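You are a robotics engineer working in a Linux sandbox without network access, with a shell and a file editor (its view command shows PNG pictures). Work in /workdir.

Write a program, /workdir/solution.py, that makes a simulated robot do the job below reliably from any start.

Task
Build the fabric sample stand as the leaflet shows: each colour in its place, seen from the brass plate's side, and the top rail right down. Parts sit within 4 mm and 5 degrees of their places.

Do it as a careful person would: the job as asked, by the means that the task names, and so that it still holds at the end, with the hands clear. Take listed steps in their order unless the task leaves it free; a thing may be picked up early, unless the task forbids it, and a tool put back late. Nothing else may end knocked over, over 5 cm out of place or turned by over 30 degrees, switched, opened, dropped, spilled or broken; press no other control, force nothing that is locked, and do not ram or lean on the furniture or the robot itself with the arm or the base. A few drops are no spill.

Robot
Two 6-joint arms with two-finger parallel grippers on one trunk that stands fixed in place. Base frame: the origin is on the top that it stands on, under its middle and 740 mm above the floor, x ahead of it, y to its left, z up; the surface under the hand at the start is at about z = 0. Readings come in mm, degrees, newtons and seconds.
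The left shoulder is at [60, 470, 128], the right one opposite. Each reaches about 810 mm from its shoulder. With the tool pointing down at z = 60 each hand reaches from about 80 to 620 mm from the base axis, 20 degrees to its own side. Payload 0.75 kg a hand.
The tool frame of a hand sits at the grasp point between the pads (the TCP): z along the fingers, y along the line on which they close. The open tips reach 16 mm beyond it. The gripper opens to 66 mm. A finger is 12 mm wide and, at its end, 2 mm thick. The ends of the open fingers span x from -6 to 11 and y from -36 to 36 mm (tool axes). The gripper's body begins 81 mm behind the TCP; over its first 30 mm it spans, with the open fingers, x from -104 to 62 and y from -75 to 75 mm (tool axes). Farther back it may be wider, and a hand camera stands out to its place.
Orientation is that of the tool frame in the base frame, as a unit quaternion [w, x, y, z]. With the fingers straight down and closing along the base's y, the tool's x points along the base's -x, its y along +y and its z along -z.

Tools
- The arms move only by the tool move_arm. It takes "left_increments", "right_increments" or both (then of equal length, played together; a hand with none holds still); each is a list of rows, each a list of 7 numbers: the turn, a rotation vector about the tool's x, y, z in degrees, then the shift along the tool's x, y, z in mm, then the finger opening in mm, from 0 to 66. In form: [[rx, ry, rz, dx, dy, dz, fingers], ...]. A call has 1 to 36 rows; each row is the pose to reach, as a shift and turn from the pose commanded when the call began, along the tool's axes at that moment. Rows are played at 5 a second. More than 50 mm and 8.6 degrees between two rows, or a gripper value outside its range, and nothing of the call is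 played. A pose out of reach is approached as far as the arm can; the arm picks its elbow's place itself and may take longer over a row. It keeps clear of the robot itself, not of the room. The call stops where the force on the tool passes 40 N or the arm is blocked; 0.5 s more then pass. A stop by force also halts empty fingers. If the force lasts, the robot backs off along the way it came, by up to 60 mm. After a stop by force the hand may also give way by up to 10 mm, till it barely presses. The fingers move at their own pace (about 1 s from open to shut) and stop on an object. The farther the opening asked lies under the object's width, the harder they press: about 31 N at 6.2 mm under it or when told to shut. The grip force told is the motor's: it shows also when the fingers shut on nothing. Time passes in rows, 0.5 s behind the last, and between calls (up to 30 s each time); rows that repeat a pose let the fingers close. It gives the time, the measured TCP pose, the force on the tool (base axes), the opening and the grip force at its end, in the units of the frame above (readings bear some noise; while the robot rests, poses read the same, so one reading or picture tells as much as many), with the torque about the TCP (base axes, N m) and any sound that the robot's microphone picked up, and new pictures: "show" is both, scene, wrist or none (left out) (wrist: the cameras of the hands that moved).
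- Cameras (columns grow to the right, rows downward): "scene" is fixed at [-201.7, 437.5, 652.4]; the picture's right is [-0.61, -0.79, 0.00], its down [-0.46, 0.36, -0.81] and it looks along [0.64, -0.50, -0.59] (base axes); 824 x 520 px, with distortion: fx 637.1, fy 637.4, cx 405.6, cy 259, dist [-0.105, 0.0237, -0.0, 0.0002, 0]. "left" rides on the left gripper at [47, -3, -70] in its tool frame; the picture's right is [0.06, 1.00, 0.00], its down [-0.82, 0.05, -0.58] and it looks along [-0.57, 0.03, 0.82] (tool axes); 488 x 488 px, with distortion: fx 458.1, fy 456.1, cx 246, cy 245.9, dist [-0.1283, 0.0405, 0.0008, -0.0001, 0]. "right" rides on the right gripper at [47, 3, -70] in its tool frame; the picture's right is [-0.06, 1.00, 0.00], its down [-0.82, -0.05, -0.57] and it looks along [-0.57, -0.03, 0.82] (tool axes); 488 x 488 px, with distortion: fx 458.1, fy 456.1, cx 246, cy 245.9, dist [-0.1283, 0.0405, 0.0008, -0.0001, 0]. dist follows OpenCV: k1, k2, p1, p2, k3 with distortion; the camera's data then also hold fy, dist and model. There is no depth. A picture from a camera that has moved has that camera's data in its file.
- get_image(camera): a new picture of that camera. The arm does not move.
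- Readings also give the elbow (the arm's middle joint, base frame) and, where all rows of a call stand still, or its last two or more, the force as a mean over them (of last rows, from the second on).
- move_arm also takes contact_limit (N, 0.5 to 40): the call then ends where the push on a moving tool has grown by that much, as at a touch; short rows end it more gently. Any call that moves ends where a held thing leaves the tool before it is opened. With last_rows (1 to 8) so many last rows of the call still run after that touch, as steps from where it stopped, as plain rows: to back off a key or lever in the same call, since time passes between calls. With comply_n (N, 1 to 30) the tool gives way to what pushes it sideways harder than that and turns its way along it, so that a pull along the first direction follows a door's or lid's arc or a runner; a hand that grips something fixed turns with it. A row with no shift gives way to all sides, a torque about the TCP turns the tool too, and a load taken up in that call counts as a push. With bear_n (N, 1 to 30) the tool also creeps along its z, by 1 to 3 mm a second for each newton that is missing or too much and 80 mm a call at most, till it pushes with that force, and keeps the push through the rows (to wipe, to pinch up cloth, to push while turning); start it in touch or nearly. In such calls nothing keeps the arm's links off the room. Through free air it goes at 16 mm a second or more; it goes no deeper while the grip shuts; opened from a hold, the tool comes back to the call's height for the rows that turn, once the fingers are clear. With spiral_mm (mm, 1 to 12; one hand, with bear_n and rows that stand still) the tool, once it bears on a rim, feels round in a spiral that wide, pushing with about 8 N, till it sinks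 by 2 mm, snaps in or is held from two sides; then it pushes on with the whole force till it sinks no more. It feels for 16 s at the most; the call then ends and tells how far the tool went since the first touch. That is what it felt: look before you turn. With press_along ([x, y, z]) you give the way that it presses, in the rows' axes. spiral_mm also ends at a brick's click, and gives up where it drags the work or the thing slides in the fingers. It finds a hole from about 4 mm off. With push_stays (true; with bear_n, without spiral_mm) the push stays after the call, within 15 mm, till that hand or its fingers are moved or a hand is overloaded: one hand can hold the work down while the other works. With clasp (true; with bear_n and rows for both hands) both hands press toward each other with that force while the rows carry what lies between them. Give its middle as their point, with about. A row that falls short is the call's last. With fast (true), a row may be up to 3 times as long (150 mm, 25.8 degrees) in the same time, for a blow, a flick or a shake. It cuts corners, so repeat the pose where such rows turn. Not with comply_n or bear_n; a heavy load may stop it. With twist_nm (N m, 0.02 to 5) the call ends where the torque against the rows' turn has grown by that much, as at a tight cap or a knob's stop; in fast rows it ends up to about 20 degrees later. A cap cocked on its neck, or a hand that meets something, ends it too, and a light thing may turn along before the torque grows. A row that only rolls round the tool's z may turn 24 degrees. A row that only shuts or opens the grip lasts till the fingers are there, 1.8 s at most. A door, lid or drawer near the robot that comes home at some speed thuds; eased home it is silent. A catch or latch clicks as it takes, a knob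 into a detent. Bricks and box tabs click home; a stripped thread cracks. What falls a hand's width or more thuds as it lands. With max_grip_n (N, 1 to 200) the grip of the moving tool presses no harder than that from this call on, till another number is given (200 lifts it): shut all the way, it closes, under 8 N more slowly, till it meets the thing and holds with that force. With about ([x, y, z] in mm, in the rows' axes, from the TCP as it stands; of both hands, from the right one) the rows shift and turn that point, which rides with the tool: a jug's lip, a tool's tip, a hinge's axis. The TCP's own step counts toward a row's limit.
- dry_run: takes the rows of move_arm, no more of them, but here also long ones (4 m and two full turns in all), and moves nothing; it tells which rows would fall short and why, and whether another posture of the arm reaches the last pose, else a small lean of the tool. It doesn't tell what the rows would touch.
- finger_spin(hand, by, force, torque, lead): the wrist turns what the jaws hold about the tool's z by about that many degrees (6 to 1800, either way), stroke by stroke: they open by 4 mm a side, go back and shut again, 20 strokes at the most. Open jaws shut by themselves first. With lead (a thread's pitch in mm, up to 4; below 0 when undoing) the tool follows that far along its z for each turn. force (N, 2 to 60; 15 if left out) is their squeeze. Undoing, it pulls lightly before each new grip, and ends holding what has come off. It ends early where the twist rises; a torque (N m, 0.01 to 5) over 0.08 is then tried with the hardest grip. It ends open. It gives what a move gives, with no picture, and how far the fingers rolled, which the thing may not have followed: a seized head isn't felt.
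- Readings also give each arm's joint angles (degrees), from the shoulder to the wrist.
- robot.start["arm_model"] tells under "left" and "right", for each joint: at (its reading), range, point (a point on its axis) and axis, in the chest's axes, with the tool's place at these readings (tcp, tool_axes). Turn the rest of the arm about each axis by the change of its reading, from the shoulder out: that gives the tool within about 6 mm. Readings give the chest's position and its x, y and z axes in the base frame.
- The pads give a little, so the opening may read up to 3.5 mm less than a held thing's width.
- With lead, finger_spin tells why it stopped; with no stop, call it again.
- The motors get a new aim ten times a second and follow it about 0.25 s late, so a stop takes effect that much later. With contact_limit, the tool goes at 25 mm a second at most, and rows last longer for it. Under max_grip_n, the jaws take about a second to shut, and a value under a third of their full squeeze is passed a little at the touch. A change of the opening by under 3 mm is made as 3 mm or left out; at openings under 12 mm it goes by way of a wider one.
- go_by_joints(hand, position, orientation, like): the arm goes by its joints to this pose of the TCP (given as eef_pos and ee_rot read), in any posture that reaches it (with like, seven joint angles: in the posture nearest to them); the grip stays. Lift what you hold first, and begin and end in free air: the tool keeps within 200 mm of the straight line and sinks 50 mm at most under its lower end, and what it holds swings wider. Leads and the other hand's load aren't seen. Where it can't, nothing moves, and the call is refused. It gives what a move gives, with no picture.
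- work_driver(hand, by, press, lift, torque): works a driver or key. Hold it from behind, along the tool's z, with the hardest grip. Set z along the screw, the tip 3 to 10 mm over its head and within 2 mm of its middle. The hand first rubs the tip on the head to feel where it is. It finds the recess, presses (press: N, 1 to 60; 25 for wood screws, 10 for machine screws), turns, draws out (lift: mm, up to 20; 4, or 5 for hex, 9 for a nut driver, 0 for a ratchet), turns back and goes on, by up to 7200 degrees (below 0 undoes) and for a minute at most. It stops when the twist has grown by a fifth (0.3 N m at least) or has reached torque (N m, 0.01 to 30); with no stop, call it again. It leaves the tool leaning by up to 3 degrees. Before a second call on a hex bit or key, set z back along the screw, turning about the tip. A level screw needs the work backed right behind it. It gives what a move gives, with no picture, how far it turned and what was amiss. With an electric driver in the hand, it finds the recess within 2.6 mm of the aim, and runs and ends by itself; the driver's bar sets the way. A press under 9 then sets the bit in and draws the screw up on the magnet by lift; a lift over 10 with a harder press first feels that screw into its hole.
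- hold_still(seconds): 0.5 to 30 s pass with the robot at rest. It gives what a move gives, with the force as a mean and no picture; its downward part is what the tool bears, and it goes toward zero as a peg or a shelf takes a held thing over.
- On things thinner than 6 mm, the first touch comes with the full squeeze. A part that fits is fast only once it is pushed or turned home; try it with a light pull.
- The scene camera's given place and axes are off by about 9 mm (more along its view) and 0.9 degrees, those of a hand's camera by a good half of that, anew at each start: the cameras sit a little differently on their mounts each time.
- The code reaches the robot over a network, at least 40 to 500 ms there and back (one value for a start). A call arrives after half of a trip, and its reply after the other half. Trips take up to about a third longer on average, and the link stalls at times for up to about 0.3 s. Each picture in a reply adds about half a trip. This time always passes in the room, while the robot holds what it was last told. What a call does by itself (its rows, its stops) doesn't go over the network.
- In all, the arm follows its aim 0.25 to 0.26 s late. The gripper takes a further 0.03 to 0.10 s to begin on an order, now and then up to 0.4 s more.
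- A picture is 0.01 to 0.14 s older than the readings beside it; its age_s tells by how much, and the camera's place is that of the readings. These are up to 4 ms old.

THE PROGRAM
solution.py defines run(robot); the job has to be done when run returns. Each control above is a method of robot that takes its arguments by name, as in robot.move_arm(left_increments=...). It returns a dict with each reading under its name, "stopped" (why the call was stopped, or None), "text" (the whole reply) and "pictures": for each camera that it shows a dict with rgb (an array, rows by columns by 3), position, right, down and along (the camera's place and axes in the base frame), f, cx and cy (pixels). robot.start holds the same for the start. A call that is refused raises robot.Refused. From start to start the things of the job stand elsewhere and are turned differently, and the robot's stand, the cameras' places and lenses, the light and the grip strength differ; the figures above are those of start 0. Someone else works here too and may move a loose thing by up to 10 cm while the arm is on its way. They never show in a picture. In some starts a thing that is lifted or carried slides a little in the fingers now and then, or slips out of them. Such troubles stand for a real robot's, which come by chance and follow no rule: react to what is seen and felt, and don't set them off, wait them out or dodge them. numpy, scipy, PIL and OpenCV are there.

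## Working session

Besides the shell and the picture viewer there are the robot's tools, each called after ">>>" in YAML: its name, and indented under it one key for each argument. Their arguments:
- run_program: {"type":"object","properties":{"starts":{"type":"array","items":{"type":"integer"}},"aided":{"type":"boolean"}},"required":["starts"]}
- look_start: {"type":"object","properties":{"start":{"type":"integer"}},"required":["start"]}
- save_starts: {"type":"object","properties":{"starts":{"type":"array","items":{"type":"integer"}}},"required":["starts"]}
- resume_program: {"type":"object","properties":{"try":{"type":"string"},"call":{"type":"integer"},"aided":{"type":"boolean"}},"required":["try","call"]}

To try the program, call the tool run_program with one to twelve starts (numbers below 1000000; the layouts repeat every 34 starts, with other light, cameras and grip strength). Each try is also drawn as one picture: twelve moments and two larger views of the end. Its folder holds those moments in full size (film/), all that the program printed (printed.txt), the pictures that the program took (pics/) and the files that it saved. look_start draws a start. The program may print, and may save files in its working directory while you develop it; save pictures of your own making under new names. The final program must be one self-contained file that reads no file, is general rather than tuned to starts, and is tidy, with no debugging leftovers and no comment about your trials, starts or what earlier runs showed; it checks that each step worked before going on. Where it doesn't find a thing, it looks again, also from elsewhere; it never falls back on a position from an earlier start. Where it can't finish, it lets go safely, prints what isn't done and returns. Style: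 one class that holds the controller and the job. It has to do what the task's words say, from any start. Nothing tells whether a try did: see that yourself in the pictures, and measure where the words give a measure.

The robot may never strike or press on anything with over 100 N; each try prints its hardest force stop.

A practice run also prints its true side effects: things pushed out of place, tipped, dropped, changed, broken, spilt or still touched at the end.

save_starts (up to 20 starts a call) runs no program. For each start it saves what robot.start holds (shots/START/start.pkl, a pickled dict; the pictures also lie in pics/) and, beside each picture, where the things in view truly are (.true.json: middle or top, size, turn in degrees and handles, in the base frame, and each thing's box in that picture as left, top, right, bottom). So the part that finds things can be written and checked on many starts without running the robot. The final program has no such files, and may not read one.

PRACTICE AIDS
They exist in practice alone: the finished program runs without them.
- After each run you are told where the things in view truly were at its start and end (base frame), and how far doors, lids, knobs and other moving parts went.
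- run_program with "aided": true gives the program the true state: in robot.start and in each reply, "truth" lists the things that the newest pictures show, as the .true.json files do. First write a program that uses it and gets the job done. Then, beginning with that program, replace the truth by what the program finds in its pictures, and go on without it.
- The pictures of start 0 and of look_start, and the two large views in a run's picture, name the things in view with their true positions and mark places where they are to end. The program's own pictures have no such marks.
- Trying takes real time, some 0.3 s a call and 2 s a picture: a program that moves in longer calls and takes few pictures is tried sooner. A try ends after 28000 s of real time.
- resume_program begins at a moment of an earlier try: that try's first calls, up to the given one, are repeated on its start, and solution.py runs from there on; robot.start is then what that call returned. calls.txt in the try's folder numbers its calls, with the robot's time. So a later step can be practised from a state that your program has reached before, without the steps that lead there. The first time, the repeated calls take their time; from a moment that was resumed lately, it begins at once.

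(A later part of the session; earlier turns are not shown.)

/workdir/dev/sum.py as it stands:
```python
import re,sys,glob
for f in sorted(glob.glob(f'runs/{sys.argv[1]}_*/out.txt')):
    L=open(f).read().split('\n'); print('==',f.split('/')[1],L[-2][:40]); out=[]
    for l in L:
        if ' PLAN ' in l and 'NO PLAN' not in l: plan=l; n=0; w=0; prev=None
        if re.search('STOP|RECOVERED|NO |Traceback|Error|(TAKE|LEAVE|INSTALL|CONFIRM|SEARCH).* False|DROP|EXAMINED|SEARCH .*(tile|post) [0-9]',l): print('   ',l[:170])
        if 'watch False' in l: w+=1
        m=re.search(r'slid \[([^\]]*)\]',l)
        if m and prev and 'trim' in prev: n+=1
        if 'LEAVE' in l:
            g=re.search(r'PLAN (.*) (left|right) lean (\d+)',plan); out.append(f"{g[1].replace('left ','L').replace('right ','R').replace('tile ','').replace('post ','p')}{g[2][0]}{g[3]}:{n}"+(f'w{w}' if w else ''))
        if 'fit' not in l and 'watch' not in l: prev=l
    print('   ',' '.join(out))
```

```bash
cd /workdir; python3 dev/sum.py 039 | cut -c1-200;  grep -A14 'PLAN post 3' runs/039_start209/out.txt | grep -v -E 'spot|SEARCH' | cut -c1-230 | head -70
```

```text
== 039_start155 [558 t1589 c181] MARK rail
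    p4l60:1 p3l45:1 p2l35:1 p1l25:1 p0l25:1 R1r40:1 L2l30:1 L0l40:1 R3r0:1 L3l10:1 R2r20:1 R0r10:1 L1l0:0 L1r0:1 railr10:1
== 039_start157 [577 t1578 c183] MARK rail
    p4l45:1 p3l35:1 p2l25:1 p1l15:1 p0l15:1 R1r40:3 L2l20:1 L0l30:1 R3r0:1 L3l10:1 R2r30:1 R0r20:1 L1l40:1 railr20:1
== 039_start160 [591 t1447 c188] MARK rail
    [82 t254 c51] NO ROUTE right [ 39.42 -44.11 150.22  24.15  40.9  -44.03] [115.55 -23.02 105.91 -28.14  98.51  88.16]
    p4l45:1 p3l35:1 p2l15:1 p1l15:1 p0l25:1 R1r30:1 L2l10:1 L0l30:1 R3r0:1 L3l0:1 R2r30:1 R0r10:1 L1l40:1 railr20:1
== 039_start174 [628 t1503 c186] MARK rail
    [378 t906 c125] NO ROUTE right [ 84.81  -8.22 106.82 -25.84  69.17  72.13] [ 77.33  41.01  60.12 -11.66  40.05  17.11]
    p4l60:1 p4r15:1 p3l60:1 p2l45:1 p1l35:1 p0l35:1 R1r30:1 L2l40:1 L0r40:1 R3r10:1 L3l30:1 R2r10:2 R0r0:1 L1r40:1 railr0:1
== 039_start201 [680 t1891 c276] MARK rail
    [496 t1284 c147] TAKE right tile 0 False 66.0 [ -2.3  -0.3 -62.4  -0.2   0.5   0.4]
    [526 t1431 c189] RECOVERED right tile 0 True
    [589 t1578 c211] NO ROUTE right [  85.65  -14.74  148.93 -144.31   10.33 -148.79] [ 76.58 -20.47 127.04  -1.45  45.75  -0.73]
    [589 t1578 c218] NO ROUTE right [  85.65  -14.74  148.93 -144.31   10.33 -148.79] [ 61.01  -9.32 109.8   11.96  63.77 -37.47]
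    [626 t1708 c230] TAKE rail False 65.5 [ -5.5   6.2 -60.2  -0.4  -0.    3.6]
    [648 t1810 c269] RECOVERED rail True
    p4l60:1 p3l45:1 p2l35:1 p1l25:2 p0l35:1 R1r30:1 L2l30:1 L0l40:1 R3r0:1 L3l10:1 R2r20:1 R0r10:1 L1l0:0 L1r0:1 railr20:1
== 039_start202 [558 t1379 c175] MARK rail
    [84 t256 c46] NO ROUTE right [ 34.08 -48.32 150.1   27.93  46.72 -51.82] [115.59 -20.86 102.69 -28.32  99.88  87.62]
    p4l45:1 p3l25:1 p2l15:1 p1l15:1 p0l15:1 R1r40:1 L2l10:1 L0l20:1 R3r0:1 L3l0:1 R2r30:1 R0r10:1 L1l30:1 railr20:1
== 039_start203 [592 t1648 c178] MARK rail
    p4l60:2 p3l45:1 p2l35:1 p1l25:1 p0l35:1 R1r40:1 L2l30:1 L0l40:1 R3r10:1 L3l10:1 R2r20:1 R0r10:2 L1l0:0 L1r0:1 railr10:1
== 039_start205 [764 t1853 c208] MARK rail
    p4l35:2 p4r15:1 p3l35:1 p3r15:1 p2l45:1 p1l35:1 p0l35:1 R1r30:1 L2r30:1 L0r30:1 R3r0:1 L3l20:1 R2r10:1 R0r0:1 L1r30:1 railr0:1
== 039_start206 [585 t1437 c185] MARK rail
    p4l60:1 p3l45:1 p2l35:1 p1l25:1 p0l35:1 R1r40:1 L2l20:1 L0l30:1 R3r0:1 L3l10:1 R2r20:1 R0r10:1 L1l0:0 L1r0:1 railr10:1
== 039_start207 [567 t1505 c181] MARK rail
    p4l45:1 p3l35:1 p2l15:1 p1l15:1 p0l15:1 R1r30:1 L2l10:1 L0l30:1 R3r0:1 L3l10:1 R2r20:1 R0r10:1 L1l40:1 railr20:1
== 039_start208 [687 t1591 c182] MARK rail
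    p4l60:3 p4r15:1 p3l60:1 p2l45:2 p1l35:2 p0l35:1 R1r30:1 L2l40:1 L0r40:1 R3r10:1 L3l30:1 R2r10:1 R0r0:1 L1r40:1 railr0:1
== 039_start209 
    [110 t301 c51] TAKE post 3 False 32.9 [  3.8 -40.9 -28.2   4.4   0.6   2.7]
    [144 t449 c108] RECOVERED post 3 True
    [164 t468 c112] TAKE post 3 False 32.9 [ 10.4 -47.9  -5.1   4.4  -1.    3.5]
    [198 t612 c171] RECOVERED post 3 True
    [218 t631 c176] TAKE post 3 False 32.9 [  3.1 -26.5 -37.3   4.1   0.5   2.7]
    [251 t771 c233] RECOVERED post 3 True
    [271 t790 c238] TAKE post 3 False 32.9 [  8.6 -37.6 -26.2   4.1  -0.8   3.3]
    [305 t923 c286] RECOVERED post 3 True
    [325 t943 c290] TAKE post 3 False 32.9 [ 11.5 -47.9  -2.1   4.2  -1.5   3.8]
    [359 t1089 c351] RECOVERED post 3 True
    [379 t1109 c357] TAKE post 3 False 32.9 [  2.  -24.7 -41.    3.9   0.3   2.5]
    [412 t1248 c413] RECOVERED post 3 True
    [432 t1267 c417] TAKE post 3 False 32.9 [ 11.3 -37.9 -22.5   3.9  -1.2   3.5]
    [432 t1267 c417] Traceback (most recent call last):
        s.nr=getattr(s,'nr',0)+1; assert s.nr<7; s.st=None; s.log('RECOVER',name); s.mark('mishap'); r=super().recover(name,*a); s.log('RECOVERED',name,r); return r
    AssertionError
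    p4l60:1
[104 t0 c50] PLAN post 3 left lean 45 [0.  0.7] to [ 337. -115.   12.    0.    0.    0.] fall 0.0
[106 t294 c51] fit 29 l {'post rack': 0.95, 'post 0': 0.88, 'post 1': 0.64, 'post 2': 0.81, 'post 3': 0.96} [-0.9 -0.9 -0.4 -0.   0.2 -0. ]
[110 t301 c51] TAKE post 3 False 32.9 [  3.8 -40.9 -28.2   4.4   0.6   2.7]
[110 t301 c51] RECOVER post 3
[110 t301 c51] MARK mishap
--
[158 t0 c112] PLAN post 3 left lean 60 [0.  0.5] to [ 337. -117.   12.   -0.   -0.   -0.] fall 0.0
[160 t461 c112] fit 42 l {'post rack': 0.25, 'post 0': 0.0, 'post 1': 0.0, 'post 2': 0.0, 'post 3': 0.96} [-0.7  0.2 -0.   0.   0.   0. ]
[164 t468 c112] TAKE post 3 False 32.9 [ 10.4 -47.9  -5.1   4.4  -1.    3.5]
[164 t468 c112] RECOVER post 3
[164 t468 c112] MARK mishap
--
[212 t0 c176] PLAN post 3 left lean 35 [0.  0.8] to [ 337. -117.   12.    0.   -0.   -0.] fall 0.0
[214 t624 c176] fit 55 l {'post rack': 1.0, 'post 0': 0.47, 'post 1': 1.0, 'post 2': 0.98, 'post 3': 0.96} [-1.2  0.4  0.2 -0.  -0.   0.2]
[218 t631 c176] TAKE post 3 False 32.9 [  3.1 -26.5 -37.3   4.1   0.5   2.7]
[218 t631 c176] RECOVER post 3
[218 t631 c176] MARK mishap
--
[265 t0 c237] PLAN post 3 left lean 45 [0.  0.7] to [ 337. -117.   12.    0.   -0.   -0.] fall 0.0
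[267 t783 c238] fit 68 l {'post rack': 0.94, 'post 0': 0.92, 'post 1': 0.58, 'post 2': 0.76, 'post 3': 0.99} [-1.1 -0.3  0.   0.   0.  -0. ]
[271 t790 c238] TAKE post 3 False 32.9 [  8.6 -37.6 -26.2   4.1  -0.8   3.3]
[271 t790 c238] RECOVER post 3
[271 t790 c238] MARK mishap
--
[319 t0 c290] PLAN post 3 left lean 60 [0.  0.5] to [ 336. -117.   12.    0.   -0.   -0.] fall 0.0
[321 t936 c290] fit 81 l {'post rack': 0.38, 'post 0': 0.0, 'post 1': 0.0, 'post 2': 0.0, 'post 3': 0.99} [-1.  -0.   0.1 -0.   0.   0.1]
[325 t943 c290] TAKE post 3 False 32.9 [ 11.5 -47.9  -2.1   4.2  -1.5   3.8]
[325 t943 c290] RECOVER post 3
[325 t943 c290] MARK mishap
--
[373 t0 c356] PLAN post 3 left lean 35 [0.  0.8] to [ 336. -117.   12.    0.    0.   -0.] fall 0.0
[375 t1101 c357] fit 94 l {'post rack': 1.0, 'post 0': 0.63, 'post 1': 0.62, 'post 2': 0.55, 'post 3': 0.99} [-1.  -0.2  0.2 -0.1  0.   0. ]
[379 t1109 c357] TAKE post 3 False 32.9 [  2.  -24.7 -41.    3.9   0.3   2.5]
[379 t1109 c357] RECOVER post 3
[379 t1109 c357] MARK mishap
--
[426 t0 c417] PLAN post 3 left lean 45 [0.  0.7] to [ 336. -117.   12.    0.   -0.   -0.] fall 0.0
[428 t1259 c417] fit 107 l {'post rack': 1.0, 'post 0': 0.67, 'post 1': 0.77, 'post 2': 0.89, 'post 3': 0.97} [-1.4 -0.1  0.2 -0.   0.   0.2]
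[432 t1267 c417] TAKE post 3 False 32.9 [ 11.3 -37.9 -22.5   3.9  -1.2   3.5]
[432 t1267 c417] Traceback (most recent call last):
  File "solution.py", line 1491, in run
    try: script(b)
         ~~~~~~^^^
  File "solution.py", line 1501, in script
    b.build()
    ~~~~~~~^^
  File "solution.py", line 1365, in build
    if not self.install(name, seat, stops):
           ~~~~~~~~~~~~^^^^^^^^^^^^^^^^^^^
  File "solution.py", line 1448, in install
    r=super().install(name,*a); s.log('INSTALL',name,r); s.mark(name); return r
```

```bash
cd /workdir && ls src dev | head -100 && wc -l src/*.py && cat src/d_motion.py
```

```text
dev:
006_start0.png
006_start3.png
a.png
anom.py
b.png
ba1.py
ba2.py
ba_3.pkl
bases.py
bias.py
c_vision_step.py
cal_006_start0.pkl
cal_006_start3.pkl
calib_ba.py
calib_fit.py
calib_run.py
col.pkl
core_cat.py
ed.py
edges.pkl
ends.py
fake.py
final_036.py
harness.py
kin.py
layouts.py
leads.py
lib0.py
logsheet.py
m0.png
m12.png
m18.png
m24.png
m30.png
m6.png
mk.sh
mont.py
mont2.py
mot0.py
o1.txt
o2.txt
off.py
plot.py
rv.py
s1.py
s10.py
s2.py
s3.py
s4.py
s5.py
s6.py
s7.py
s8.py
s8a.py
s8b.py
s9.py
sheet.py
show.py
slips.py
small.py
src_v1
src_v2
src_v3
src_v4
src_v5
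sum.py
t1.py
t10.py
t11.py
t12.py
t13.py
t14.py
t15.py
t16.py
t17.py
t18.py
t19.py
t2.py
t20.py
t21.py
t22.py
t23.py
t24.py
t25.py
t26.py
t27.py
t28.py
t29.py
t3.py
t30.py
t31.py
t32.py
t33.py
t34.py
t35.py
t36.py
t37.py
t38.py
t39.py
  320 src/a_head.py
  124 src/b_model.py
  244 src/c_vision.py
  203 src/d_motion.py
  129 src/e_survey.py
  212 src/f_handling.py
  145 src/g_job.py
 1377 total

    # ------------------------------------------------------------------ moving

    def load(self, hand):
        """The name of the part in this hand, or None."""
        return next((name for name in self.parts() if self.nodes[name].parent == hand), None)

    def kit(self, skip):
        return [(self.shape(name), self.pose(name)) for name in self.parts() if name != skip]

    def things(self, skip):
        """The shapes of all that stands on the table, but for one part."""
        return self.kit(skip) + [(self.shapes["robot"], np.eye(4)), (self.shapes["backdrop"], self.pose("base"))]

    def scenery(self, skip):
        return self.things(skip) + [(self.shapes["table"], np.eye(4))]

    def arm_bodies(self, hand):
        forearm = self.shapes["link"], links(hand, self.joints(hand))[2]
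        return [forearm, *self.hand_bodies(self.pose(hand), self.arms[hand].opening)]

    def obstacles(self, hand):
        return self.scenery(self.load(hand)) + self.arm_bodies(OTHER[hand])

    def room(self, hand, path, fixed):
        """The free space around the hand, its load and its forearm along a path of joint angles."""
        movers = self.hand_bodies(np.eye(4), max(self.arms[hand].gap, self.arms[hand].opening))
        load = self.load(hand)
        if load:
            movers.append((self.shape(load), inv(self.pose(hand)) @ self.pose(load)))
        frames = np.array([links(hand, q) for q in path])
        return np.minimum(separation(movers, frames[:, 5], fixed),
                          separation([(self.shapes["link"], np.eye(4))], frames[:, 2], fixed))

    def leads(self, hand, q, resting=False):
        """How far the command must lie from these joint angles, for the ways that the joints now turn."""
        arm = self.arms[hand]
        lever = math.sin(math.radians(q[1] + 11)) + 0.6 * math.sin(math.radians(q[1] + q[2]))
        leads = arm.leads + lever * LEVER_LEADS
        return np.where(resting, leads.mean(0), leads[arm.way, np.arange(6)])

    def allowed(self, hand, tool):
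        """Whether the robot's own guard lets the hand take this pose, and go a little nearer to the arm's foot."""
        arm, inward = self.arms[hand], np.multiply(SHOULDER, (1, SIDE[hand], 0)) - tool[:3, 3]
        q = inverse(hand, shift(*4 * unit(inward)) @ tool)
        if q is None:
            return False
        q -= self.joints(hand) - arm.q
        row = [*np.roll(coords(inv(arm.aim) @ forward(hand, q + self.leads(hand, q, True))), 3).tolist(), 26]
        return "no clear posture" not in self.robot.dry_run(**{hand + "_increments": [row]})["text"]

    def sync(self, hand):
        """Ties the command to a known pose; rows are only ever relative to the last command."""
        arm = self.arms[hand]
        aim = forward(hand, arm.q + self.leads(hand, arm.q))
        arm.aim = aim
        with contextlib.suppress(self.robot.Refused):
            self.read(self.robot.go_by_joints(
                hand=hand, position=aim[:3, 3].tolist(), like=np.insert(arm.q, 2, 0).tolist(),
                orientation=np.roll(Rotation.from_matrix(aim[:3, :3]).as_quat(), 1).tolist()))
            arm.synced = True

    def follow(self, hand, path, learn=True, **options):
        """Runs through these true joint angles, leading each joint by its friction. False if stopped."""
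        arm, each = self.arms[hand], np.arange(6)
        if not arm.synced:
            self.sync(hand)
        before = arm.q
        path = np.array([*path, path[-1]]) - (self.joints(hand) - before)
        moved = np.abs(path - before) > 0.04
        resting = ~moved.any(0)
        arm.way = np.where(resting, arm.way, path[moved.argmax(0), each] > before)
        turned, aims, longest = before.copy(), [arm.aim], 8
        for q in [before, *path]:
            moved = np.abs(q - turned) > 0.04
            arm.way[moved], turned[moved] = (q > turned)[moved], q[moved]
            start, step = aims[-1], coords(inv(aims[-1]) @ forward(hand, q + self.leads(hand, q, resting)))
            count, longest = int(max(norm(step[:3]) / longest, norm(step[3:]) / 8.3)) + 1, 48
            aims += [start @ frame(step * (k + 1) / count) for k in range(count)]
        for first in range(1, len(aims), 36):
            batch = aims[first:first + 36]
            rows = [[*np.roll(coords(inv(arm.aim) @ aim), 3).tolist(), arm.gap] for aim in batch]
            reply = self.read(self.robot.move_arm(**{hand + "_increments": rows}, **options))
            arm.aim = batch[-1]
            if reply["stopped"] or "reach" in reply["text"]:
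                arm.synced = False
                return False
        if learn and arm.synced:
            miss = (q - arm.q).clip(-0.8, 0.8) * ~resting
            miss *= (np.abs(arm.q - before) > 0.1) | (miss * (2 * arm.way - 1) > 0)
            arm.leads[arm.way, each] += miss * (0.4, 0.5, 0.4, 0.4, 0.4, 0.4)
            arm.leads[1 - arm.way, each] += miss * (0.3, 0.0, 0.1, 0.35, 0.3, 0.3)
            arm.leads = LEADS + (arm.leads - LEADS).clip(-1, 1)
        return True

    def straight(self, hand, start, goal, step=8.0):
        """The joint angles along a straight line that slows toward its end, or None if out of range."""
        move = coords(inv(start) @ goal)
        count = int(max(norm(move[:3]) / step, norm(move[3:]) / 4)) + 1
        shares = 1 - np.linspace(1, 0, count + 1)[1:] ** 1.4
        path = [inverse(hand, start @ frame(move * share), REACH + 8) for share in shares]
        return None if any(q is None for q in path) else path

    def slide(self, hand, goal, step=8.0, **options):
        start = self.pose(hand + " arm")
        path = self.straight(hand, start, goal @ inv(self.pose(hand)) @ start, step)
        return path is not None and self.follow(hand, path, **options)

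    def arc(self, hand, points):
        """How far these points move for each degree by which the shoulder alone lowers the arm."""
        shoulder = links(hand, self.joints(hand))[1]
        return np.cross(np.radians(shoulder[:3, 1]), points - shoulder[:3, 3])

    def dip(self, hand, point, drop):
        """Lowers a point that the hand carries by the shoulder alone, so that no lag can lead it astray."""
        change = np.eye(6)[1] * drop / -self.arc(hand, point)[2]
        shares = np.linspace(0, 1, int(abs(drop) / 2) + 2)[1:]
        return self.follow(hand, self.joints(hand) + np.outer(shares, change), learn=False)

    def trim(self, hand, goal, tips, within, above=0.0, tries=6):
        """Corrects the pose till a dip from this far above would bring these points of the tool to their goals.

        Tells whether it was right already.
        """
        def misfit(q):
            pose = forward(hand, q + np.eye(6)[1] * above / -arcs[:, 2].mean()) @ settled
            misses = put(pose, tips) - put(goal, tips)
            misses[:, :2] -= misses[:, 2:] * arcs[:, :2] / arcs[:, 2:]
            return np.r_[(misses / (within, within, 2.5)).ravel(), coords(pose @ inv(goal))[3:]]

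        settled, arcs = inv(self.pose(hand + " arm")) @ self.pose(hand), self.arc(hand, put(goal, tips))
        for attempt in range(tries):
            q = self.joints(hand)
            if np.abs(misfit(q)).max() < 1:
                return attempt == 0
            rates = slope(misfit, q)
            costs = np.diag(1 / np.square([1, 0.4, 0.3, 1, 1, 1]))
            if not self.follow(hand, [q - np.linalg.solve(rates.T @ rates + costs, rates.T @ misfit(q))]):
                break
        return False

    def route(self, hand, goal):
        """A free path of joint angles to the goal, if need be by way of raised postures, or None."""
        start, fixed = self.joints(hand), self.obstacles(hand)
        ends = self.room(hand, [start, goal], fixed)
        for attempt in range(120):
            vias = []
            if attempt:
                lift = np.array([0, -1, -0.3, 0, 0.6, 0]) * self.random.uniform(4, 12 + attempt / 2, (2, 1))
                shares = np.sort(self.random.uniform(-0.3, 1.3, (2, 1)).clip(0, 1), 0)
                vias = start + (goal - start) * shares + lift + self.random.normal(0, attempt / 8, (2, 6))
                vias = vias.clip(LOWEST + 2, HIGHEST - 2)
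            path = [start]
            for a, b in itertools.pairwise([start, *vias, goal]):
                count = int(norm((b - a) * (2, 2, 1.5, 1, 1, 1)) / 6) + 1
                path += list(np.linspace(a, b, count + 1)[1:])
            path = np.array(path)
            run = np.r_[0, np.cumsum(norm(np.diff(path, axis=0) * (2, 2, 1.5, 1, 1, 1), axis=1))]
            needed = np.minimum(ends[0] - 2 + 0.5 * run, ends[1] - 2 + 0.5 * (run[-1] - run)).clip(None, 25)
            if (self.room(hand, path, fixed) >= needed).all():
                shares = np.linspace(0, 1, int(run[-1] / 6) + 3)[1:]
                eased = run[-1] * (0.3 * shares + 0.7 * shares ** 2 * (3 - 2 * shares))
                return np.stack([np.interp(eased, run, column) for column in path.T], 1)
        return None

    def travel(self, hand, goal):
        """Goes to these joint angles through free air."""
        path = self.route(hand, goal)
        self.attach(hand + " posture", hand + " arm", np.eye(4), (0.4, 0.4, 0.4, 0.1, 0.1, 0.1))
        return path is not None and self.follow(hand, path)

    def fingers(self, hand, gap):
        self.arms[hand].gap = float(min(gap, OPEN))
        self.read(self.robot.move_arm(**{hand + "_increments": [[0, 0, 0, 0, 0, 0, self.arms[hand].gap]] * 2}))

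    def vantage(self, hand, points, distance, heading, dip, roll=0.0, floor=0.0):
        """Joint angles from which the hand's camera sees these points, about this far and this way."""
        arm, fixed = self.arms[hand], self.obstacles(hand)
        mount = inv(self.pose(hand)) @ self.pose(hand + " eye")
        now, offsets = arm.q, self.joints(hand) - arm.q
        changes = self.random.normal(0, 1, (400, 6)) * np.linspace(0, 2.5, 400)[:, None]
        best, least, judged = None, np.inf, 0
        for change in changes[np.argsort(norm(changes, axis=1))]:
            far, yaw, pitch, spin, *aside = (distance, heading, dip, roll, 0, 8) + change * (30, 15, 7, 25, 4, 4)
            eye = (shift(*np.mean(points, 0)) @ turn(2, yaw) @ turn(1, 90 + pitch) @ shift(z=-far)
                   @ turn(2, 90 + spin) @ turn(1, aside[0]) @ turn(0, -aside[1]))
            tool = eye @ inv(mount)
            q = inverse(hand, tool, REACH - 10)
            if q is None or tool[2, 3] < floor or self.room(hand, [q], fixed)[0] < 30:
                continue
            arm.q = q - offsets
            cost = 1 - self.visible(arm.lens, points, 15).mean() + 0.03 * norm(change)
            arm.q, judged = now, judged + 1
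            if cost < least:
                best, least = q, cost
            if least <= 0.03 * norm(change) + 1e-6 or judged > 40:
                break
        return best

    def look(self, hand, points, distance, heading, dip, roll=0.0, floor=0.0):
        """Takes the hand to a vantage on these points and returns its view, or None."""
        q = self.vantage(hand, points, distance, heading, dip, roll, floor)
        return self.view(hand) if q is not None and self.travel(hand, q) else None
```

```bash
cd /workdir && cat src/f_handling.py
```

```text
    # ------------------------------------------------------------------ handling parts

    def leeway(self, tool, grip, fixed):
        """The free space around the hand on its slanted way between a grip and the pose backed off from it."""
        slant = np.array([tool @ shift(z=-back) for back in (18, 34)])
        return min(separation(self.hand_bodies(np.eye(4), grip.width + 14), slant, fixed, 8).min(),
                   separation(self.hand_bodies(np.eye(4), OPEN), backed_off(tool)[None], fixed, 12)[0] - 4)

    def ways(self, name, seat):
        """For each hand and grip that can serve a seat: the cost, and how low the hand can bring the part."""
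        pose, fixed, found = self.pose(seat.parent) @ seat.local, self.scenery(name), {}
        heights = np.r_[np.arange(seat.rim + 20, 0, -4), 0]
        for index, grip in enumerate(self.grips[self.nodes[name].kind]):
            tools = np.array([shift(z=height) @ pose @ grip.tool for height in heights])
            hands = [hand for hand in SIDE if inverse(hand, tools[0]) is not None]
            if not hands:
                continue
            bodies = self.hand_bodies(np.eye(4), grip.width) + self.hand_bodies(np.eye(4), grip.width + 12)[1:]
            free = np.cumprod(separation(bodies, tools, fixed, 10) > 2.5).sum()
            if not free or heights[free - 1] > seat.fall or (leeway := self.leeway(tools[free - 1], grip, fixed)) < 2.5:
                continue
            tools = np.array([tools[0], tools[free - 1], backed_off(tools[free - 1])])
            cramped = 30 - separation(bodies, tools, [(self.shapes["robot"], np.eye(4))], 30)
            price = grip.cost / 2 + heights[free - 1] / 150 + cramped.max() / 60 + (8 - leeway) / 10
            for hand in hands:
                postures = [inverse(hand, tool) for tool in tools]
                if any(q is None for q in postures):
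                    continue
                if cramped.any() and not self.allowed(hand, tools[cramped.argmax()]):
                    continue
                q = np.array(postures)
                strain = np.r_[(65 - q[:, 2].min()) / 60, (q[:, 2].max() - 155) / 15, (30 - q[:, 4].min()) / 30].clip(0)
                found[hand, index] = price + strain.sum() + np.abs(q[:, (3, 5)]).sum(1).max() / 600, heights[free - 1]
        return found

    def plan(self, name, seat, stops):
        """The next move of a part toward its seat: hand, grip, seat and the height of letting go, or None.

        Where no hand can do it well in one move, the part goes by way of the stops.
        """
        def cheapest(start):
            moves = [(toll + weight * (start[way][0] + end[way][0] + target.cost), way, target, end[way][1])
                     for target, end, weight, toll in ends for way in start.keys() & end.keys()]
            return min(moves, key=lambda move: move[0], default=(np.inf, None))

        source = self.ways(name, make_seat(None, self.pose(name), rim=16))
        ends = [(turned, self.ways(name, turned), 1, 0) for turned in both_ways(seat)]
        for count, stop in enumerate(stops if source else ()):
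            if cheapest(source)[0] < 2.2 + count / 8:
                break
            ways = self.ways(name, stop)
            onward = cheapest(ways)[0]
            if onward < np.inf:
                turned, toll = both_ways(stop)[1], 1 + onward / 2 if onward < 2 else onward
                ends += [(stop, ways, 0.5, toll), (turned, self.ways(name, turned), 0.5, toll)]
        _, way, *place = cheapest(source)
        return way and (way[0], self.grips[self.nodes[name].kind][way[1]], *place)

    def approach(self, hand, hover, goal):
        """Goes to a pose from which the hand is to work toward the goal; the other arm makes room."""
        path = [inverse(hand, pose, REACH + 8) for pose in (hover, goal)]
        if any(q is None for q in path):
            return False
        bodies = self.arm_bodies(OTHER[hand])
        frames = np.array([links(hand, q) for q in path])
        gaps = separation(self.hand_bodies(np.eye(4), OPEN), frames[:, 5], bodies), self.room(hand, path[:1], bodies)
        if np.concatenate(gaps).min() > 35 and self.travel(hand, path[0]):
            return True
        self.park(OTHER[hand])
        return self.travel(hand, path[0])

    def take(self, hand, name, grip):
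        """Picks a part up. False if it is not where it was last seen, or if the fingers miss it."""
        goal = self.pose(name) @ grip.tool
        self.arms[hand].gap = OPEN
        if not self.approach(hand, backed_off(goal), goal):
            return False
        names = self.family(self.nodes[name].parent or name)
        self.loosen(names[0], np.multiply((1, 1, 0, 0, 0, 0.3), 0.1 if names[0] == "base" else 2), shift(*goal[:3, 3]))
        self.loosen(name, (0.7, 0.7, 0.2, 0.5, 0.5, 1))
        if self.fit(self.view(hand), names)[name] < 0.55:
            return False
        goal = self.pose(name) @ grip.tool
        self.fingers(hand, grip.width + 14)
        for stage, within, tries in ((goal @ shift(z=-34), 1.5, 6), (goal, 1.0, 3)):
            self.slide(hand, stage)
            if norm(self.pose(hand)[:3, 3] - stage[:3, 3]) > 12:
                break
            self.trim(hand, stage, np.zeros((1, 3)), within, tries=tries)
        if norm(self.pose(hand)[:3, 3] - goal[:3, 3]) < 5:
            self.fingers(hand, 0)
        if not -5 < self.arms[hand].opening - grip.width < 3:
            self.let_go(hand, grip)
            return False
        lifts = np.array([shift(z=height) for height in range(42, 170, 8)])
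        clear = separation([(self.shape(name), self.pose(name))], lifts, self.things(name)) > 6
        self.arms[hand].grip = grip
        slip = coords(inv(self.pose(hand)) @ goal) * (1, 0, 1, 0, 1, 0)
        self.attach(name, hand, frame(slip) @ inv(grip.tool), np.zeros(6))
        self.loosen(name, (1, 0.3, 1, 0.3, 1.5, 0.3), self.pose(hand))
        self.slide(hand, lifts[clear.argmax()] @ self.pose(hand), 4)
        return True

    def let_go(self, hand, grip):
        self.arms[hand].grip = None
        self.fingers(hand, grip.width + 12)
        self.slide(hand, backed_off(self.pose(hand)))
        self.arms[hand].gap = OPEN

    def watch(self, hand, name, seat, view, slack):
        """Measures where a held part is against its seat, allowing that it has slid by the slack."""
        if view is None:
            return False
        self.loosen(OTHER[hand] + " posture", (1, 1, 1, 0.15, 0.15, 0.15))
        if not any(self.fit(view, self.family("base")).values()) and seat.parent == "base":
            return False
        if self.nodes[name].kind == "rail" and slack > 1:
            self.centre(view, name)
        for give in sorted({slack, 6}):
            self.loosen(name, np.multiply((0.5, 0.05, 0.5, 0.1, 1, 0.1), give), self.pose(hand))
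            self.loosen(name, (0, 0, give, 0, 0, 0))
            if self.fit(view, [name], 0.6)[name] > 0.5:
                return True
        return False

    def carrying(self, hand, name, seat, height):
        """The pose of the tool that holds its part this high over a seat."""
        return shift(z=height) @ self.pose(seat.parent) @ seat.local @ inv(self.pose(name)) @ self.pose(hand)

    def observe(self, hand, name, seat, swing):
        """A view of a held part and the seat's rim by the other hand's camera, from this far aside.

        From the front, where the trunk leaves little room, it covers only the near end of a long part.
        """
        high = self.shape(name).high
        half = min(high[1], 40 + 2 * swing)
        front = slab(0, half + 4, (seat.rim + 3, seat.rim + 30, seat.rim + 20 + high[2] / 2))
        front += (self.pose(seat.parent) @ seat.local)[:3, 3] - (high[0] + 4, SIDE[hand] * (high[1] - half), 0)
        return self.look(OTHER[hand], front, 250 + 0.8 * half, SIDE[hand] * swing, 24)

    def splay(self, hand, name, seat):
        """How far a held tile forces the tops of two posts apart, as it does when it runs beside a groove."""
        view, kept = self.observe(hand, name, seat, 10), (self.state.copy(), self.spread.copy())
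        if view is None:
            return 0.0
        posts = [part for part in self.family("base") if self.nodes[part].kind == "post"]
        self.loosen(OTHER[hand] + " posture", (1, 1, 1, 0.15, 0.15, 0.15))
        self.fit(view, ["base"])
        for post in posts:
            self.loosen(post, (0, 0, 0, 1.5, 0.5, 0))
            self.fit(view, [post])
        tops = [put(inv(self.pose("base")) @ self.pose(post), np.array([0, 0, POST_HEIGHT])) for post in posts]
        self.state, self.spread = kept
        return np.diff(np.sort(tops, 0)[:, 1]).max() - PITCH

    def thread(self, hand, name, seat, lowest):
        """Brings a held part down into its seat, once the other hand has seen it lined up from two sides."""
        def tool(height):
            return self.carrying(hand, name, seat, height)

        def over_rim():
            return self.pose(hand)[2, 3] - tool(seat.rim)[2, 3]

        def lined_up():
            ends = np.outer((-0.9, 0.9), (0, self.shape(name).high[1], 0))
            tips = put(inv(self.pose(hand)) @ self.pose(name), ends)
            return self.trim(hand, shift(*aside) @ tool(seat.rim - 1), tips, 0.6, above=6)

        def enters(depth, least):
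            return self.dip(hand, self.pose(name)[:3, 3], over_rim() + depth) and over_rim() < -least

        for first, second, *aside in ATTEMPTS:
            self.loosen(hand + " posture", (1.5, 1.5, 1.5, 0.3, 0.3, 0.3))
            if not self.watch(hand, name, seat, self.observe(hand, name, seat, first), 6):
                continue
            self.fit(self.view(hand), [name], 0.6)
            if self.slide(hand, tool(seat.rim + 6), 5) and over_rim() < 14:
                lined_up()
                if self.watch(hand, name, seat, self.view(OTHER[hand]), 0.5) and over_rim() < 12:
                    self.loosen(hand + " posture", (0, 0, 3, 0, 0, 0), self.pose(OTHER[hand] + " eye"))
                    self.watch(hand, name, seat, self.observe(hand, name, seat, second), 0)
                    if not lined_up() and self.watch(hand, name, seat, self.view(OTHER[hand]), 0.2):
                        lined_up()
                    if (enters(7, 1) or enters(11, 2)) and enters(14, 6):
                        self.slide(hand, tool(lowest or -3), 3, learn=False)
                        if not seat.fall or self.splay(hand, name, seat) < 4.5:
                            return True
            self.slide(hand, tool(seat.rim + 20), 4, learn=False)
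            self.loosen(name, (0, 0.5, 0, 1.5, 0, 1.5), self.pose(hand))
        return False

    def leave(self, hand, name, seat, lowest):
        """Puts a held part into a seat, letting go at the lowest height. False if it is not seen there then."""
        if not self.approach(hand, *(self.carrying(hand, name, seat, height) for height in (seat.rim + 25, lowest))):
            return False
        if not seat.parent:
            self.watch(hand, name, seat, self.observe(hand, name, seat, 35), 6)
            self.slide(hand, self.carrying(hand, name, seat, 6), 5)
            self.slide(hand, self.carrying(hand, name, seat, -3), 3, learn=False)
        elif not self.thread(hand, name, seat, lowest):
            return False
        self.assume(name, seat)
        self.let_go(hand, self.arms[hand].grip)
        return self.confirm(name, OTHER[hand], 1)

    def assume(self, name, seat):
        """Puts a part into a seat of the model."""
        if seat.parent:
            self.attach(name, seat.parent, seat.local, (0.6, 0.6, 2, 0.7, 0.7, 1))
        else:
            self.lay(name, seat.local, 3)
```

```bash
cd /workdir && cat src/g_job.py; cat dev/harness.py
```

```text
    # ------------------------------------------------------------------ mishaps

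    def clearings(self, name, rests, yaws, most):
        """Seats for a part on free places of the table, those in front of the base first."""
        front = (self.pose("base")[0, 3] - 140, 0)
        places = np.array(list(itertools.product(range(150, 560, 40), range(-400, 401, 70))))
        places = np.array([shift(*place) for place in places[np.argsort(norm(places - front, axis=1))]])
        for rest, yaw in itertools.product(rests, yaws):
            poses = places @ turn(2, yaw) @ rest
            free = separation([(self.shape(name), np.eye(4))], poses, self.things(name), 50) > 40
            yield from (make_seat(None, pose) for pose in poses[free][:most])

    def set_down(self, hand):
        """Stands the part that this hand holds on a free place of the table, which it returns."""
        name = self.load(hand)
        way = hand, [grip is self.arms[hand].grip for grip in self.grips[self.nodes[name].kind]].index(True)
        for stop in self.clearings(name, make_rests(self.nodes[name].kind), (0, 90), 8):
            for turned in both_ways(stop):
                if self.load(hand) and way in self.ways(name, turned):
                    self.leave(hand, name, turned, 0)
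                    if not self.load(hand):
                        return [turned]
        return []

    def free_hands(self):
        """Lets go safely and parks both arms. Returns the seats into which parts were put."""
        seats = []
        for hand, arm in self.arms.items():
            with contextlib.suppress(*self.mishaps):
                seats += self.set_down(hand) if self.load(hand) else []
            if arm.gap < OPEN and not self.load(hand):
                with contextlib.suppress(*self.mishaps):
                    self.slide(hand, backed_off(self.pose(hand)))
                    self.fingers(hand, OPEN)
        for hand in [*SIDE, "left"]:
            with contextlib.suppress(*self.mishaps):
                self.park(hand)
        return seats

    def examine(self, name, hand):
        """Measures a fallen part from close by. Tells a post's top from its foot, and picks a tile's handiest edge."""
        kind, half = self.nodes[name].kind, shift(z=self.shape(name).high[2] / 2)
        turns = [half @ turn(0, angle) @ inv(half) for angle in range(0, 360, 90 if kind == "tile" else 180)]
        merits = np.zeros(len(turns))
        self.loosen(name, (3, 3, 3, 3, 3, 3), self.pose(name) @ half)
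        for swing in (0, 55, -55):
            points = put(self.pose(name), self.shape(name).box)
            view = self.look(hand, points, 220, self.heading(hand, points.mean(0)) + swing, 55)
            if view and self.fit(view, [name])[name] and kind == "post":
                merits += [self.agreement(view, name, turned) for turned in turns]
        for k, turned in enumerate(turns if kind == "tile" else ()):
            merits[k] = -min(self.ways(name, make_seat(None, self.pose(name) @ turned, 16)).values(), default=(9,))[0]
        self.attach(name, None, self.pose(name) @ turns[merits.argmax()], np.ones(6))

    def recover(self, name, seats):
        """Finds everything again after a mishap, the part in one of these seats or on the table."""
        seats = self.free_hands() + seats
        if any(map(self.load, SIDE)):
            return False
        last = self.pose(name)
        self.forget(name)
        for thing in self.parts():
            known = self.pose(thing)
            if thing != name and self.nodes[thing].parent is None and not self.search(thing, known):
                self.lay(thing, known, 5)
        for seat in filter(lambda seat: seat.parent, seats):
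            self.assume(name, seat)
            hand = self.hands_near(self.pose(name)[:3, 3])[0]
            self.park(OTHER[hand])
            if self.confirm(name, hand, 2):
                return True
        self.forget(name)
        hand = self.search(name, last)
        if hand and self.pose(name)[2, 2] < 0.5:
            self.examine(name, hand)
        return hand is not None

    # ------------------------------------------------------------------ the job

    def seated(self, name, seat):
        """Whether the model has the part in this seat, with no corner more than about 3 mm out."""
        shape = self.shape(name)
        misses = [put(self.pose(name), shape.box) - put(self.pose(seat.parent) @ way.local, shape.box)
                  for way in both_ways(seat)]
        return self.nodes[name].parent == seat.parent and norm(misses, axis=2).max(1).min() < 3 + shape.high[2] / 100

    def install(self, name, seat, stops):
        """Brings a part into its seat, by way of a stop if need be, and tries again after a mishap."""
        for _ in range(8):
            origin = make_seat(self.nodes[name].parent, self.nodes[name].local)
            upright, *lying = make_rests(self.nodes[name].kind)
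            move = self.plan(name, seat, itertools.chain(stops, self.clearings(name, [upright], (0, 90, 45, -45), 4),
                                                         self.clearings(name, lying, (90, 45, -45, 0), 2)))
            if move is None:
                return False
            hand, grip, target, lowest = move
            taken = False
            try:
                done = (taken := self.take(hand, name, grip)) and self.leave(hand, name, target, lowest)
            except self.mishaps as mishap:
                print(mishap)
                done = False
            if not done:
                grip.cost += 0.2
                if not self.recover(name, [origin] + [target] * taken):
                    return False
            if self.seated(name, seat):
                return True
        return False

    def steps(self):
        """The leaflet's steps: what is to be fitted, the part, its seat, and seats that can serve as stops."""
        sockets = [make_seat("base", shift(0, PITCH * k, SOCKET_FLOOR), BASE_TOP - SOCKET_FLOOR) for k in range(-2, 3)]
        steps = [(f"post {k + 1}", f"post {4 - k}", sockets[k], sockets[k + 1:]) for k in range(5)]
        colours, names = sum(ROWS, ()), [name for name in self.parts() if self.nodes[name].kind == "tile"]
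        misfits = [[norm(self.nodes[name].tint - shades(TINT[colour])) for name in names] for colour in colours]
        top = SOCKET_FLOOR + POST_HEIGHT
        for k, tile in zip(*linear_sum_assignment(misfits)):
            floor = BASE_TOP + TILE_SIDE * (k // 4)
            seat = make_seat("base", shift(0, PITCH * (1.5 - k % 4), floor), top - floor, top - floor - 25)
            steps.append((f"the {colours[k]} tile", names[tile], seat, []))
        return steps + [("the rail", "rail", make_seat("base", shift(z=top - RAIL_POCKET), RAIL_POCKET), [])]

    def build(self):
        """Does the job, ends with the hands empty and clear, and tells what is left undone."""
        undone = ["the posts", "the tiles", "the rail"]
        try:
            if self.survey():
                steps = self.steps()
                undone = [label for label, *_ in steps]
                for label, name, seat, stops in steps:
                    if not self.install(name, seat, stops):
                        break
                    undone.remove(label)
            else:
                print("A part of the kit was not found.")
        except self.mishaps as mishap:
            print(mishap)
        self.free_hands()
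        print("Not fitted: " + ", ".join(undone) if undone else "The stand is built.")


def run(robot):
    StandBuilder(robot).build()

import pickle, time, os, copy, traceback
np.set_printoptions(suppress=True,linewidth=200,precision=2)
class Tap:
    def __init__(s,robot): s.r=robot; s.start=robot.start; s.Refused=robot.Refused; s.n=CALL0; s.last=robot.start; s.truth={}
    def __getattr__(s,k):
        f=getattr(s.r,k)
        def g(**kw):
            r=f(**kw); s.n+=1; s.last=r; return r
        return g
class Dev(StandBuilder):
    def __init__(s,robot):
        s.out=open('out.txt','w',buffering=1); s.nv=0; s.t0=time.process_time(); os.makedirs('v',exist_ok=True); s.moves=[]
        if RESUME:
            s.robot=Tap(robot); s.mishaps=(InterruptedError,robot.Refused); s.shapes=make_shapes(); s.grips=make_grips(); vars(s).update(pickle.load(open(RESUME,'rb'))); s.read(robot.start)
        if RESUME:
            vars(s).pop('seat',None)
            for k,n in s.nodes.items():
                if not hasattr(n,'tint'): n.tint=s.tints.get(k,shades(TINT.get(n.kind,(0,0,0))))
        if not RESUME: super().__init__(Tap(robot))
    def log(s,*a): print(f"[{s.robot.n} t{s.robot.last.get('t',0):.0f} c{time.process_time()-s.t0:.0f}]",*a,file=s.out)
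    def dump(s): return {k:copy.deepcopy(v) for k,v in vars(s).items() if k not in('robot','mishaps','shapes','grips','out','t0','moves','rgb','nv')}
    def mark(s,tag):
        pickle.dump(s.dump(),open(f'state_{s.robot.n}.pkl','wb')); s.log('MARK',tag)
    def view(s,hand):
        v=super().view(hand); s.nv+=1; v.n=s.nv; v.rgb=s.robot.last['pictures'][hand]['rgb']; v.k=0
        pickle.dump((hand,s.robot.last,s.dump()),open(f'v/{s.nv:03d}.pkl','wb')); return v
    def draw(b,view,names,text):
        im=np.ascontiguousarray(view.rgb[:,:,::-1]); s=b.outline(view,names)
        if len(s.owner):
            _,px,n,_=b.linearise(view,s); t,f=b.edges_near(view,px,n,2); g=f&(norm(t-px,axis=1)<1)
            for p,k,r in zip(px,g,s.rim): cv2.circle(im,tuple(int(v) for v in p*16),18,((0,255,0) if r else (255,255,0)) if k else ((0,0,255) if r else (255,0,255)),-1,cv2.LINE_AA,4)
        im=im[::-1,::-1].copy(); cv2.putText(im,f'{view.n} {text}',(5,22),0,0.7,(0,0,255),2); cv2.imwrite(f'v/{view.n:03d}.jpg',im)
    def fit(s,view,names,*a,**k):
        m0=inv(s.pose(view.eye))@s.pose(names[0]); r=super().fit(view,names,*a,**k)
        if not getattr(s,'quiet',0):
            s.log('fit',view.n,view.eye[0],{k:round(float(v),2) for k,v in r.items()},coords(inv(m0)@inv(s.pose(view.eye))@s.pose(names[0])).round(1)); s.draw(view,names,f'{view.eye[0]} {names[0]} {r[names[0]]:.2f}')
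        return r
    def spot(s,view,name,*a,**k):
        s.quiet=1; r=super().spot(view,name,*a,**k); s.quiet=0; s.log('spot',view.n,name,round(r,2),coords(s.pose(name)).round(1)); s.draw(view,s.family(name),f'{name} {r:.2f}'); return r
    def follow(s,hand,path,**k):
        q0=s.joints(hand); r=super().follow(hand,path,**k); a=s.arms[hand]; s.moves.append((hand,q0,path[-1],s.joints(hand),a.leads.copy(),a.way.copy(),len(path)))
        if not r: s.log('STOPPED',hand,s.robot.last['stopped'],[l for l in s.robot.last['text'].split('\n') if 'reach' in l],s.robot.last[hand+'_ft_force'])
        return r
    def route(s,hand,goal):
        r=super().route(hand,goal)
        if r is None: s.log('NO ROUTE',hand,s.joints(hand),goal)
        return r
    def vantage(s,hand,*a,**k):
        r=super().vantage(hand,*a,**k)
        if r is None: s.log('NO VANTAGE',hand,a)
        return r
    def true(s,word,near):
        T=[t for t in s.robot.last.get('truth',[]) if word in t['name']]
        if not T: return None
        t=min(T,key=lambda t:norm(np.array(t['centre'])-near)); return t['centre'],t['yaw'],t['tilt']
    def tru(s,name):
        k=s.nodes[name].kind; w={'post':'grooved','tile':'fabric tile','rail':'top rail'}[k]; c=put(s.pose(name),(s.shape(name).low+s.shape(name).high)/2); t=s.true(w,c)
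        return f'est {c.round(1)} {coords(s.pose(name))[3:].round(1)} true {t}'
    def rel(s,name):
        return coords(inv(s.pose(s.st.parent)@s.st.local)@s.pose(name)).round(1)
    def plan(s,name,*a,**k):
        r=super().plan(name,*a,**k)
        if r is None: s.log('NO PLAN',name)
        else: s.log('PLAN',name,r[0],'lean',round(math.degrees(math.acos(-r[1].tool[2,2]))),r[1].tool[:2,0].round(1),'to',coords(s.pose(r[2].parent)@r[2].local).round(),'fall',r[3])
        return r
    def take(s,hand,name,grip):
        s.st=None; r=super().take(hand,name,grip); s.log('TAKE',name,r,s.arms[hand].opening,coords(grip.tool@inv(s.pose(hand))@s.pose(name)).round(1)); return r
    def install(s,name,*a):
        r=super().install(name,*a); s.log('INSTALL',name,r); s.mark(name); return r
    def survey(s):
        if RESUME: return True
        r=super().survey(); s.log('TINTS',{k:v.tint.round(2).tolist() for k,v in s.nodes.items() if v.kind=='tile'}); s.mark('survey'); return r
    def steps(s):
        r=super().steps(); s.log('STEPS',[x[:2] for x in r[5:13]]); return [x for x in r if not(RESUME and s.seated(x[1],x[2]))]
    def recover(s,name,*a):
        s.nr=getattr(s,'nr',0)+1; assert s.nr<7; s.st=None; s.log('RECOVER',name); s.mark('mishap'); r=super().recover(name,*a); s.log('RECOVERED',name,r); return r
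    def leave(s,hand,name,seat,lowest):
        s.st=seat; s.held=name; r=super().leave(hand,name,seat,lowest); s.log('LEAVE',name,r,s.rel(name),s.tru(name)); s.st=None; return r
    def watch(s,hand,name,*a):
        r=super().watch(hand,name,*a); s.log('  watch',r,'hd',round(math.degrees(math.atan2(*s.pose(OTHER[hand]+' eye')[1::-1,2]))),'rel',s.rel(name),'slip',coords(inv(s.nodes[name].local)@inv(s.pose(hand))@s.pose(name)).round(1),s.tru(name)); return r
    def slide(s,hand,goal,*a,**k):
        r=super().slide(hand,goal,*a,**k)
        if getattr(s,'st',None) and s.load(hand): s.log('  slid',s.rel(s.held),s.robot.last[hand+'_ft_force'],s.arms[hand].opening)
        return r
    def dip(s,hand,*a,**k):
        q=s.joints(hand); r=super().dip(hand,*a,**k); s.log('  slid',s.rel(s.held),'dip',round(a[1],1),s.joints(hand)-q,s.robot.last[hand+'_ft_force']); return r
    def trim(s,hand,goal,tip,*a,**k):
        n=s.robot.n; r=super().trim(hand,goal,tip,*a,**k); s.log('  trim',s.robot.n-n,(put(s.pose(hand),tip)-put(goal,tip)).round(1).ravel(),coords(s.pose(hand)@inv(goal))[3:].round(1)); return r
    def splay(s,hand,name,seat):
        s.quiet=1; r=super().splay(hand,name,seat); s.quiet=0
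        T=[t for t in s.robot.last.get('truth',[]) if 'grooved' in t['name']]; s.log('  SPLAY',s.nv,round(r,1),[(t['centre'][0],t['centre'][1]) for t in T],s.tru(name)); return r
    def confirm(s,name,*a):
        r=super().confirm(name,*a); s.log('CONFIRM',name,r,s.nodes[name].parent,s.tru(name)); return r
    def tint(s,view,name):
        r=super().tint(view,name); t=s.nodes[name].tint; s.log('  TINT',view.n,name,r,r-t,round(norm((r-t)*(.3,1,1))/(0.25+0.3*norm(t[1:])),2)); return r
    def search(s,name,*a):
        r=super().search(name,*a); s.log('SEARCH',name,r,coords(s.pose(name)).round(1)); return r
    def centre(s,view,name):
        m=s.pose(name); super().centre(view,name); s.log('  CENTRE',coords(inv(m)@s.pose(name)).round(1))
    def agreement(s,view,name,t):
        if name=='rail': return super().agreement(view,name,t)
        r=super().agreement(view,name,t); s.log('  agree',view.n,r); return r
    def examine(s,name,*a):
        super().examine(name,*a); s.log('EXAMINED',name,s.tru(name)); s.mark('examined')
    def read(s,reply):
        for l in reply.get('text','').split('\n'):
            if any(w in l.lower() for w in('sound','thud','click','left the','slip')) and hasattr(s,'out') and 'robot' in vars(s): s.log('HEARD',l[:200])
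        if reply.get('stopped') and hasattr(s,'out') and 'robot' in vars(s): s.log('STOP',reply['stopped'],[reply[h+'_opening'] for h in SIDE],[reply[h+'_eef_pos'] for h in SIDE])
        return super().read(reply)
def run(robot):
    b=Dev(robot)
    try: script(b)
    except Exception: b.log(traceback.format_exc()); raise
    finally: pickle.dump(b.moves,open('moves.pkl','wb'))
```

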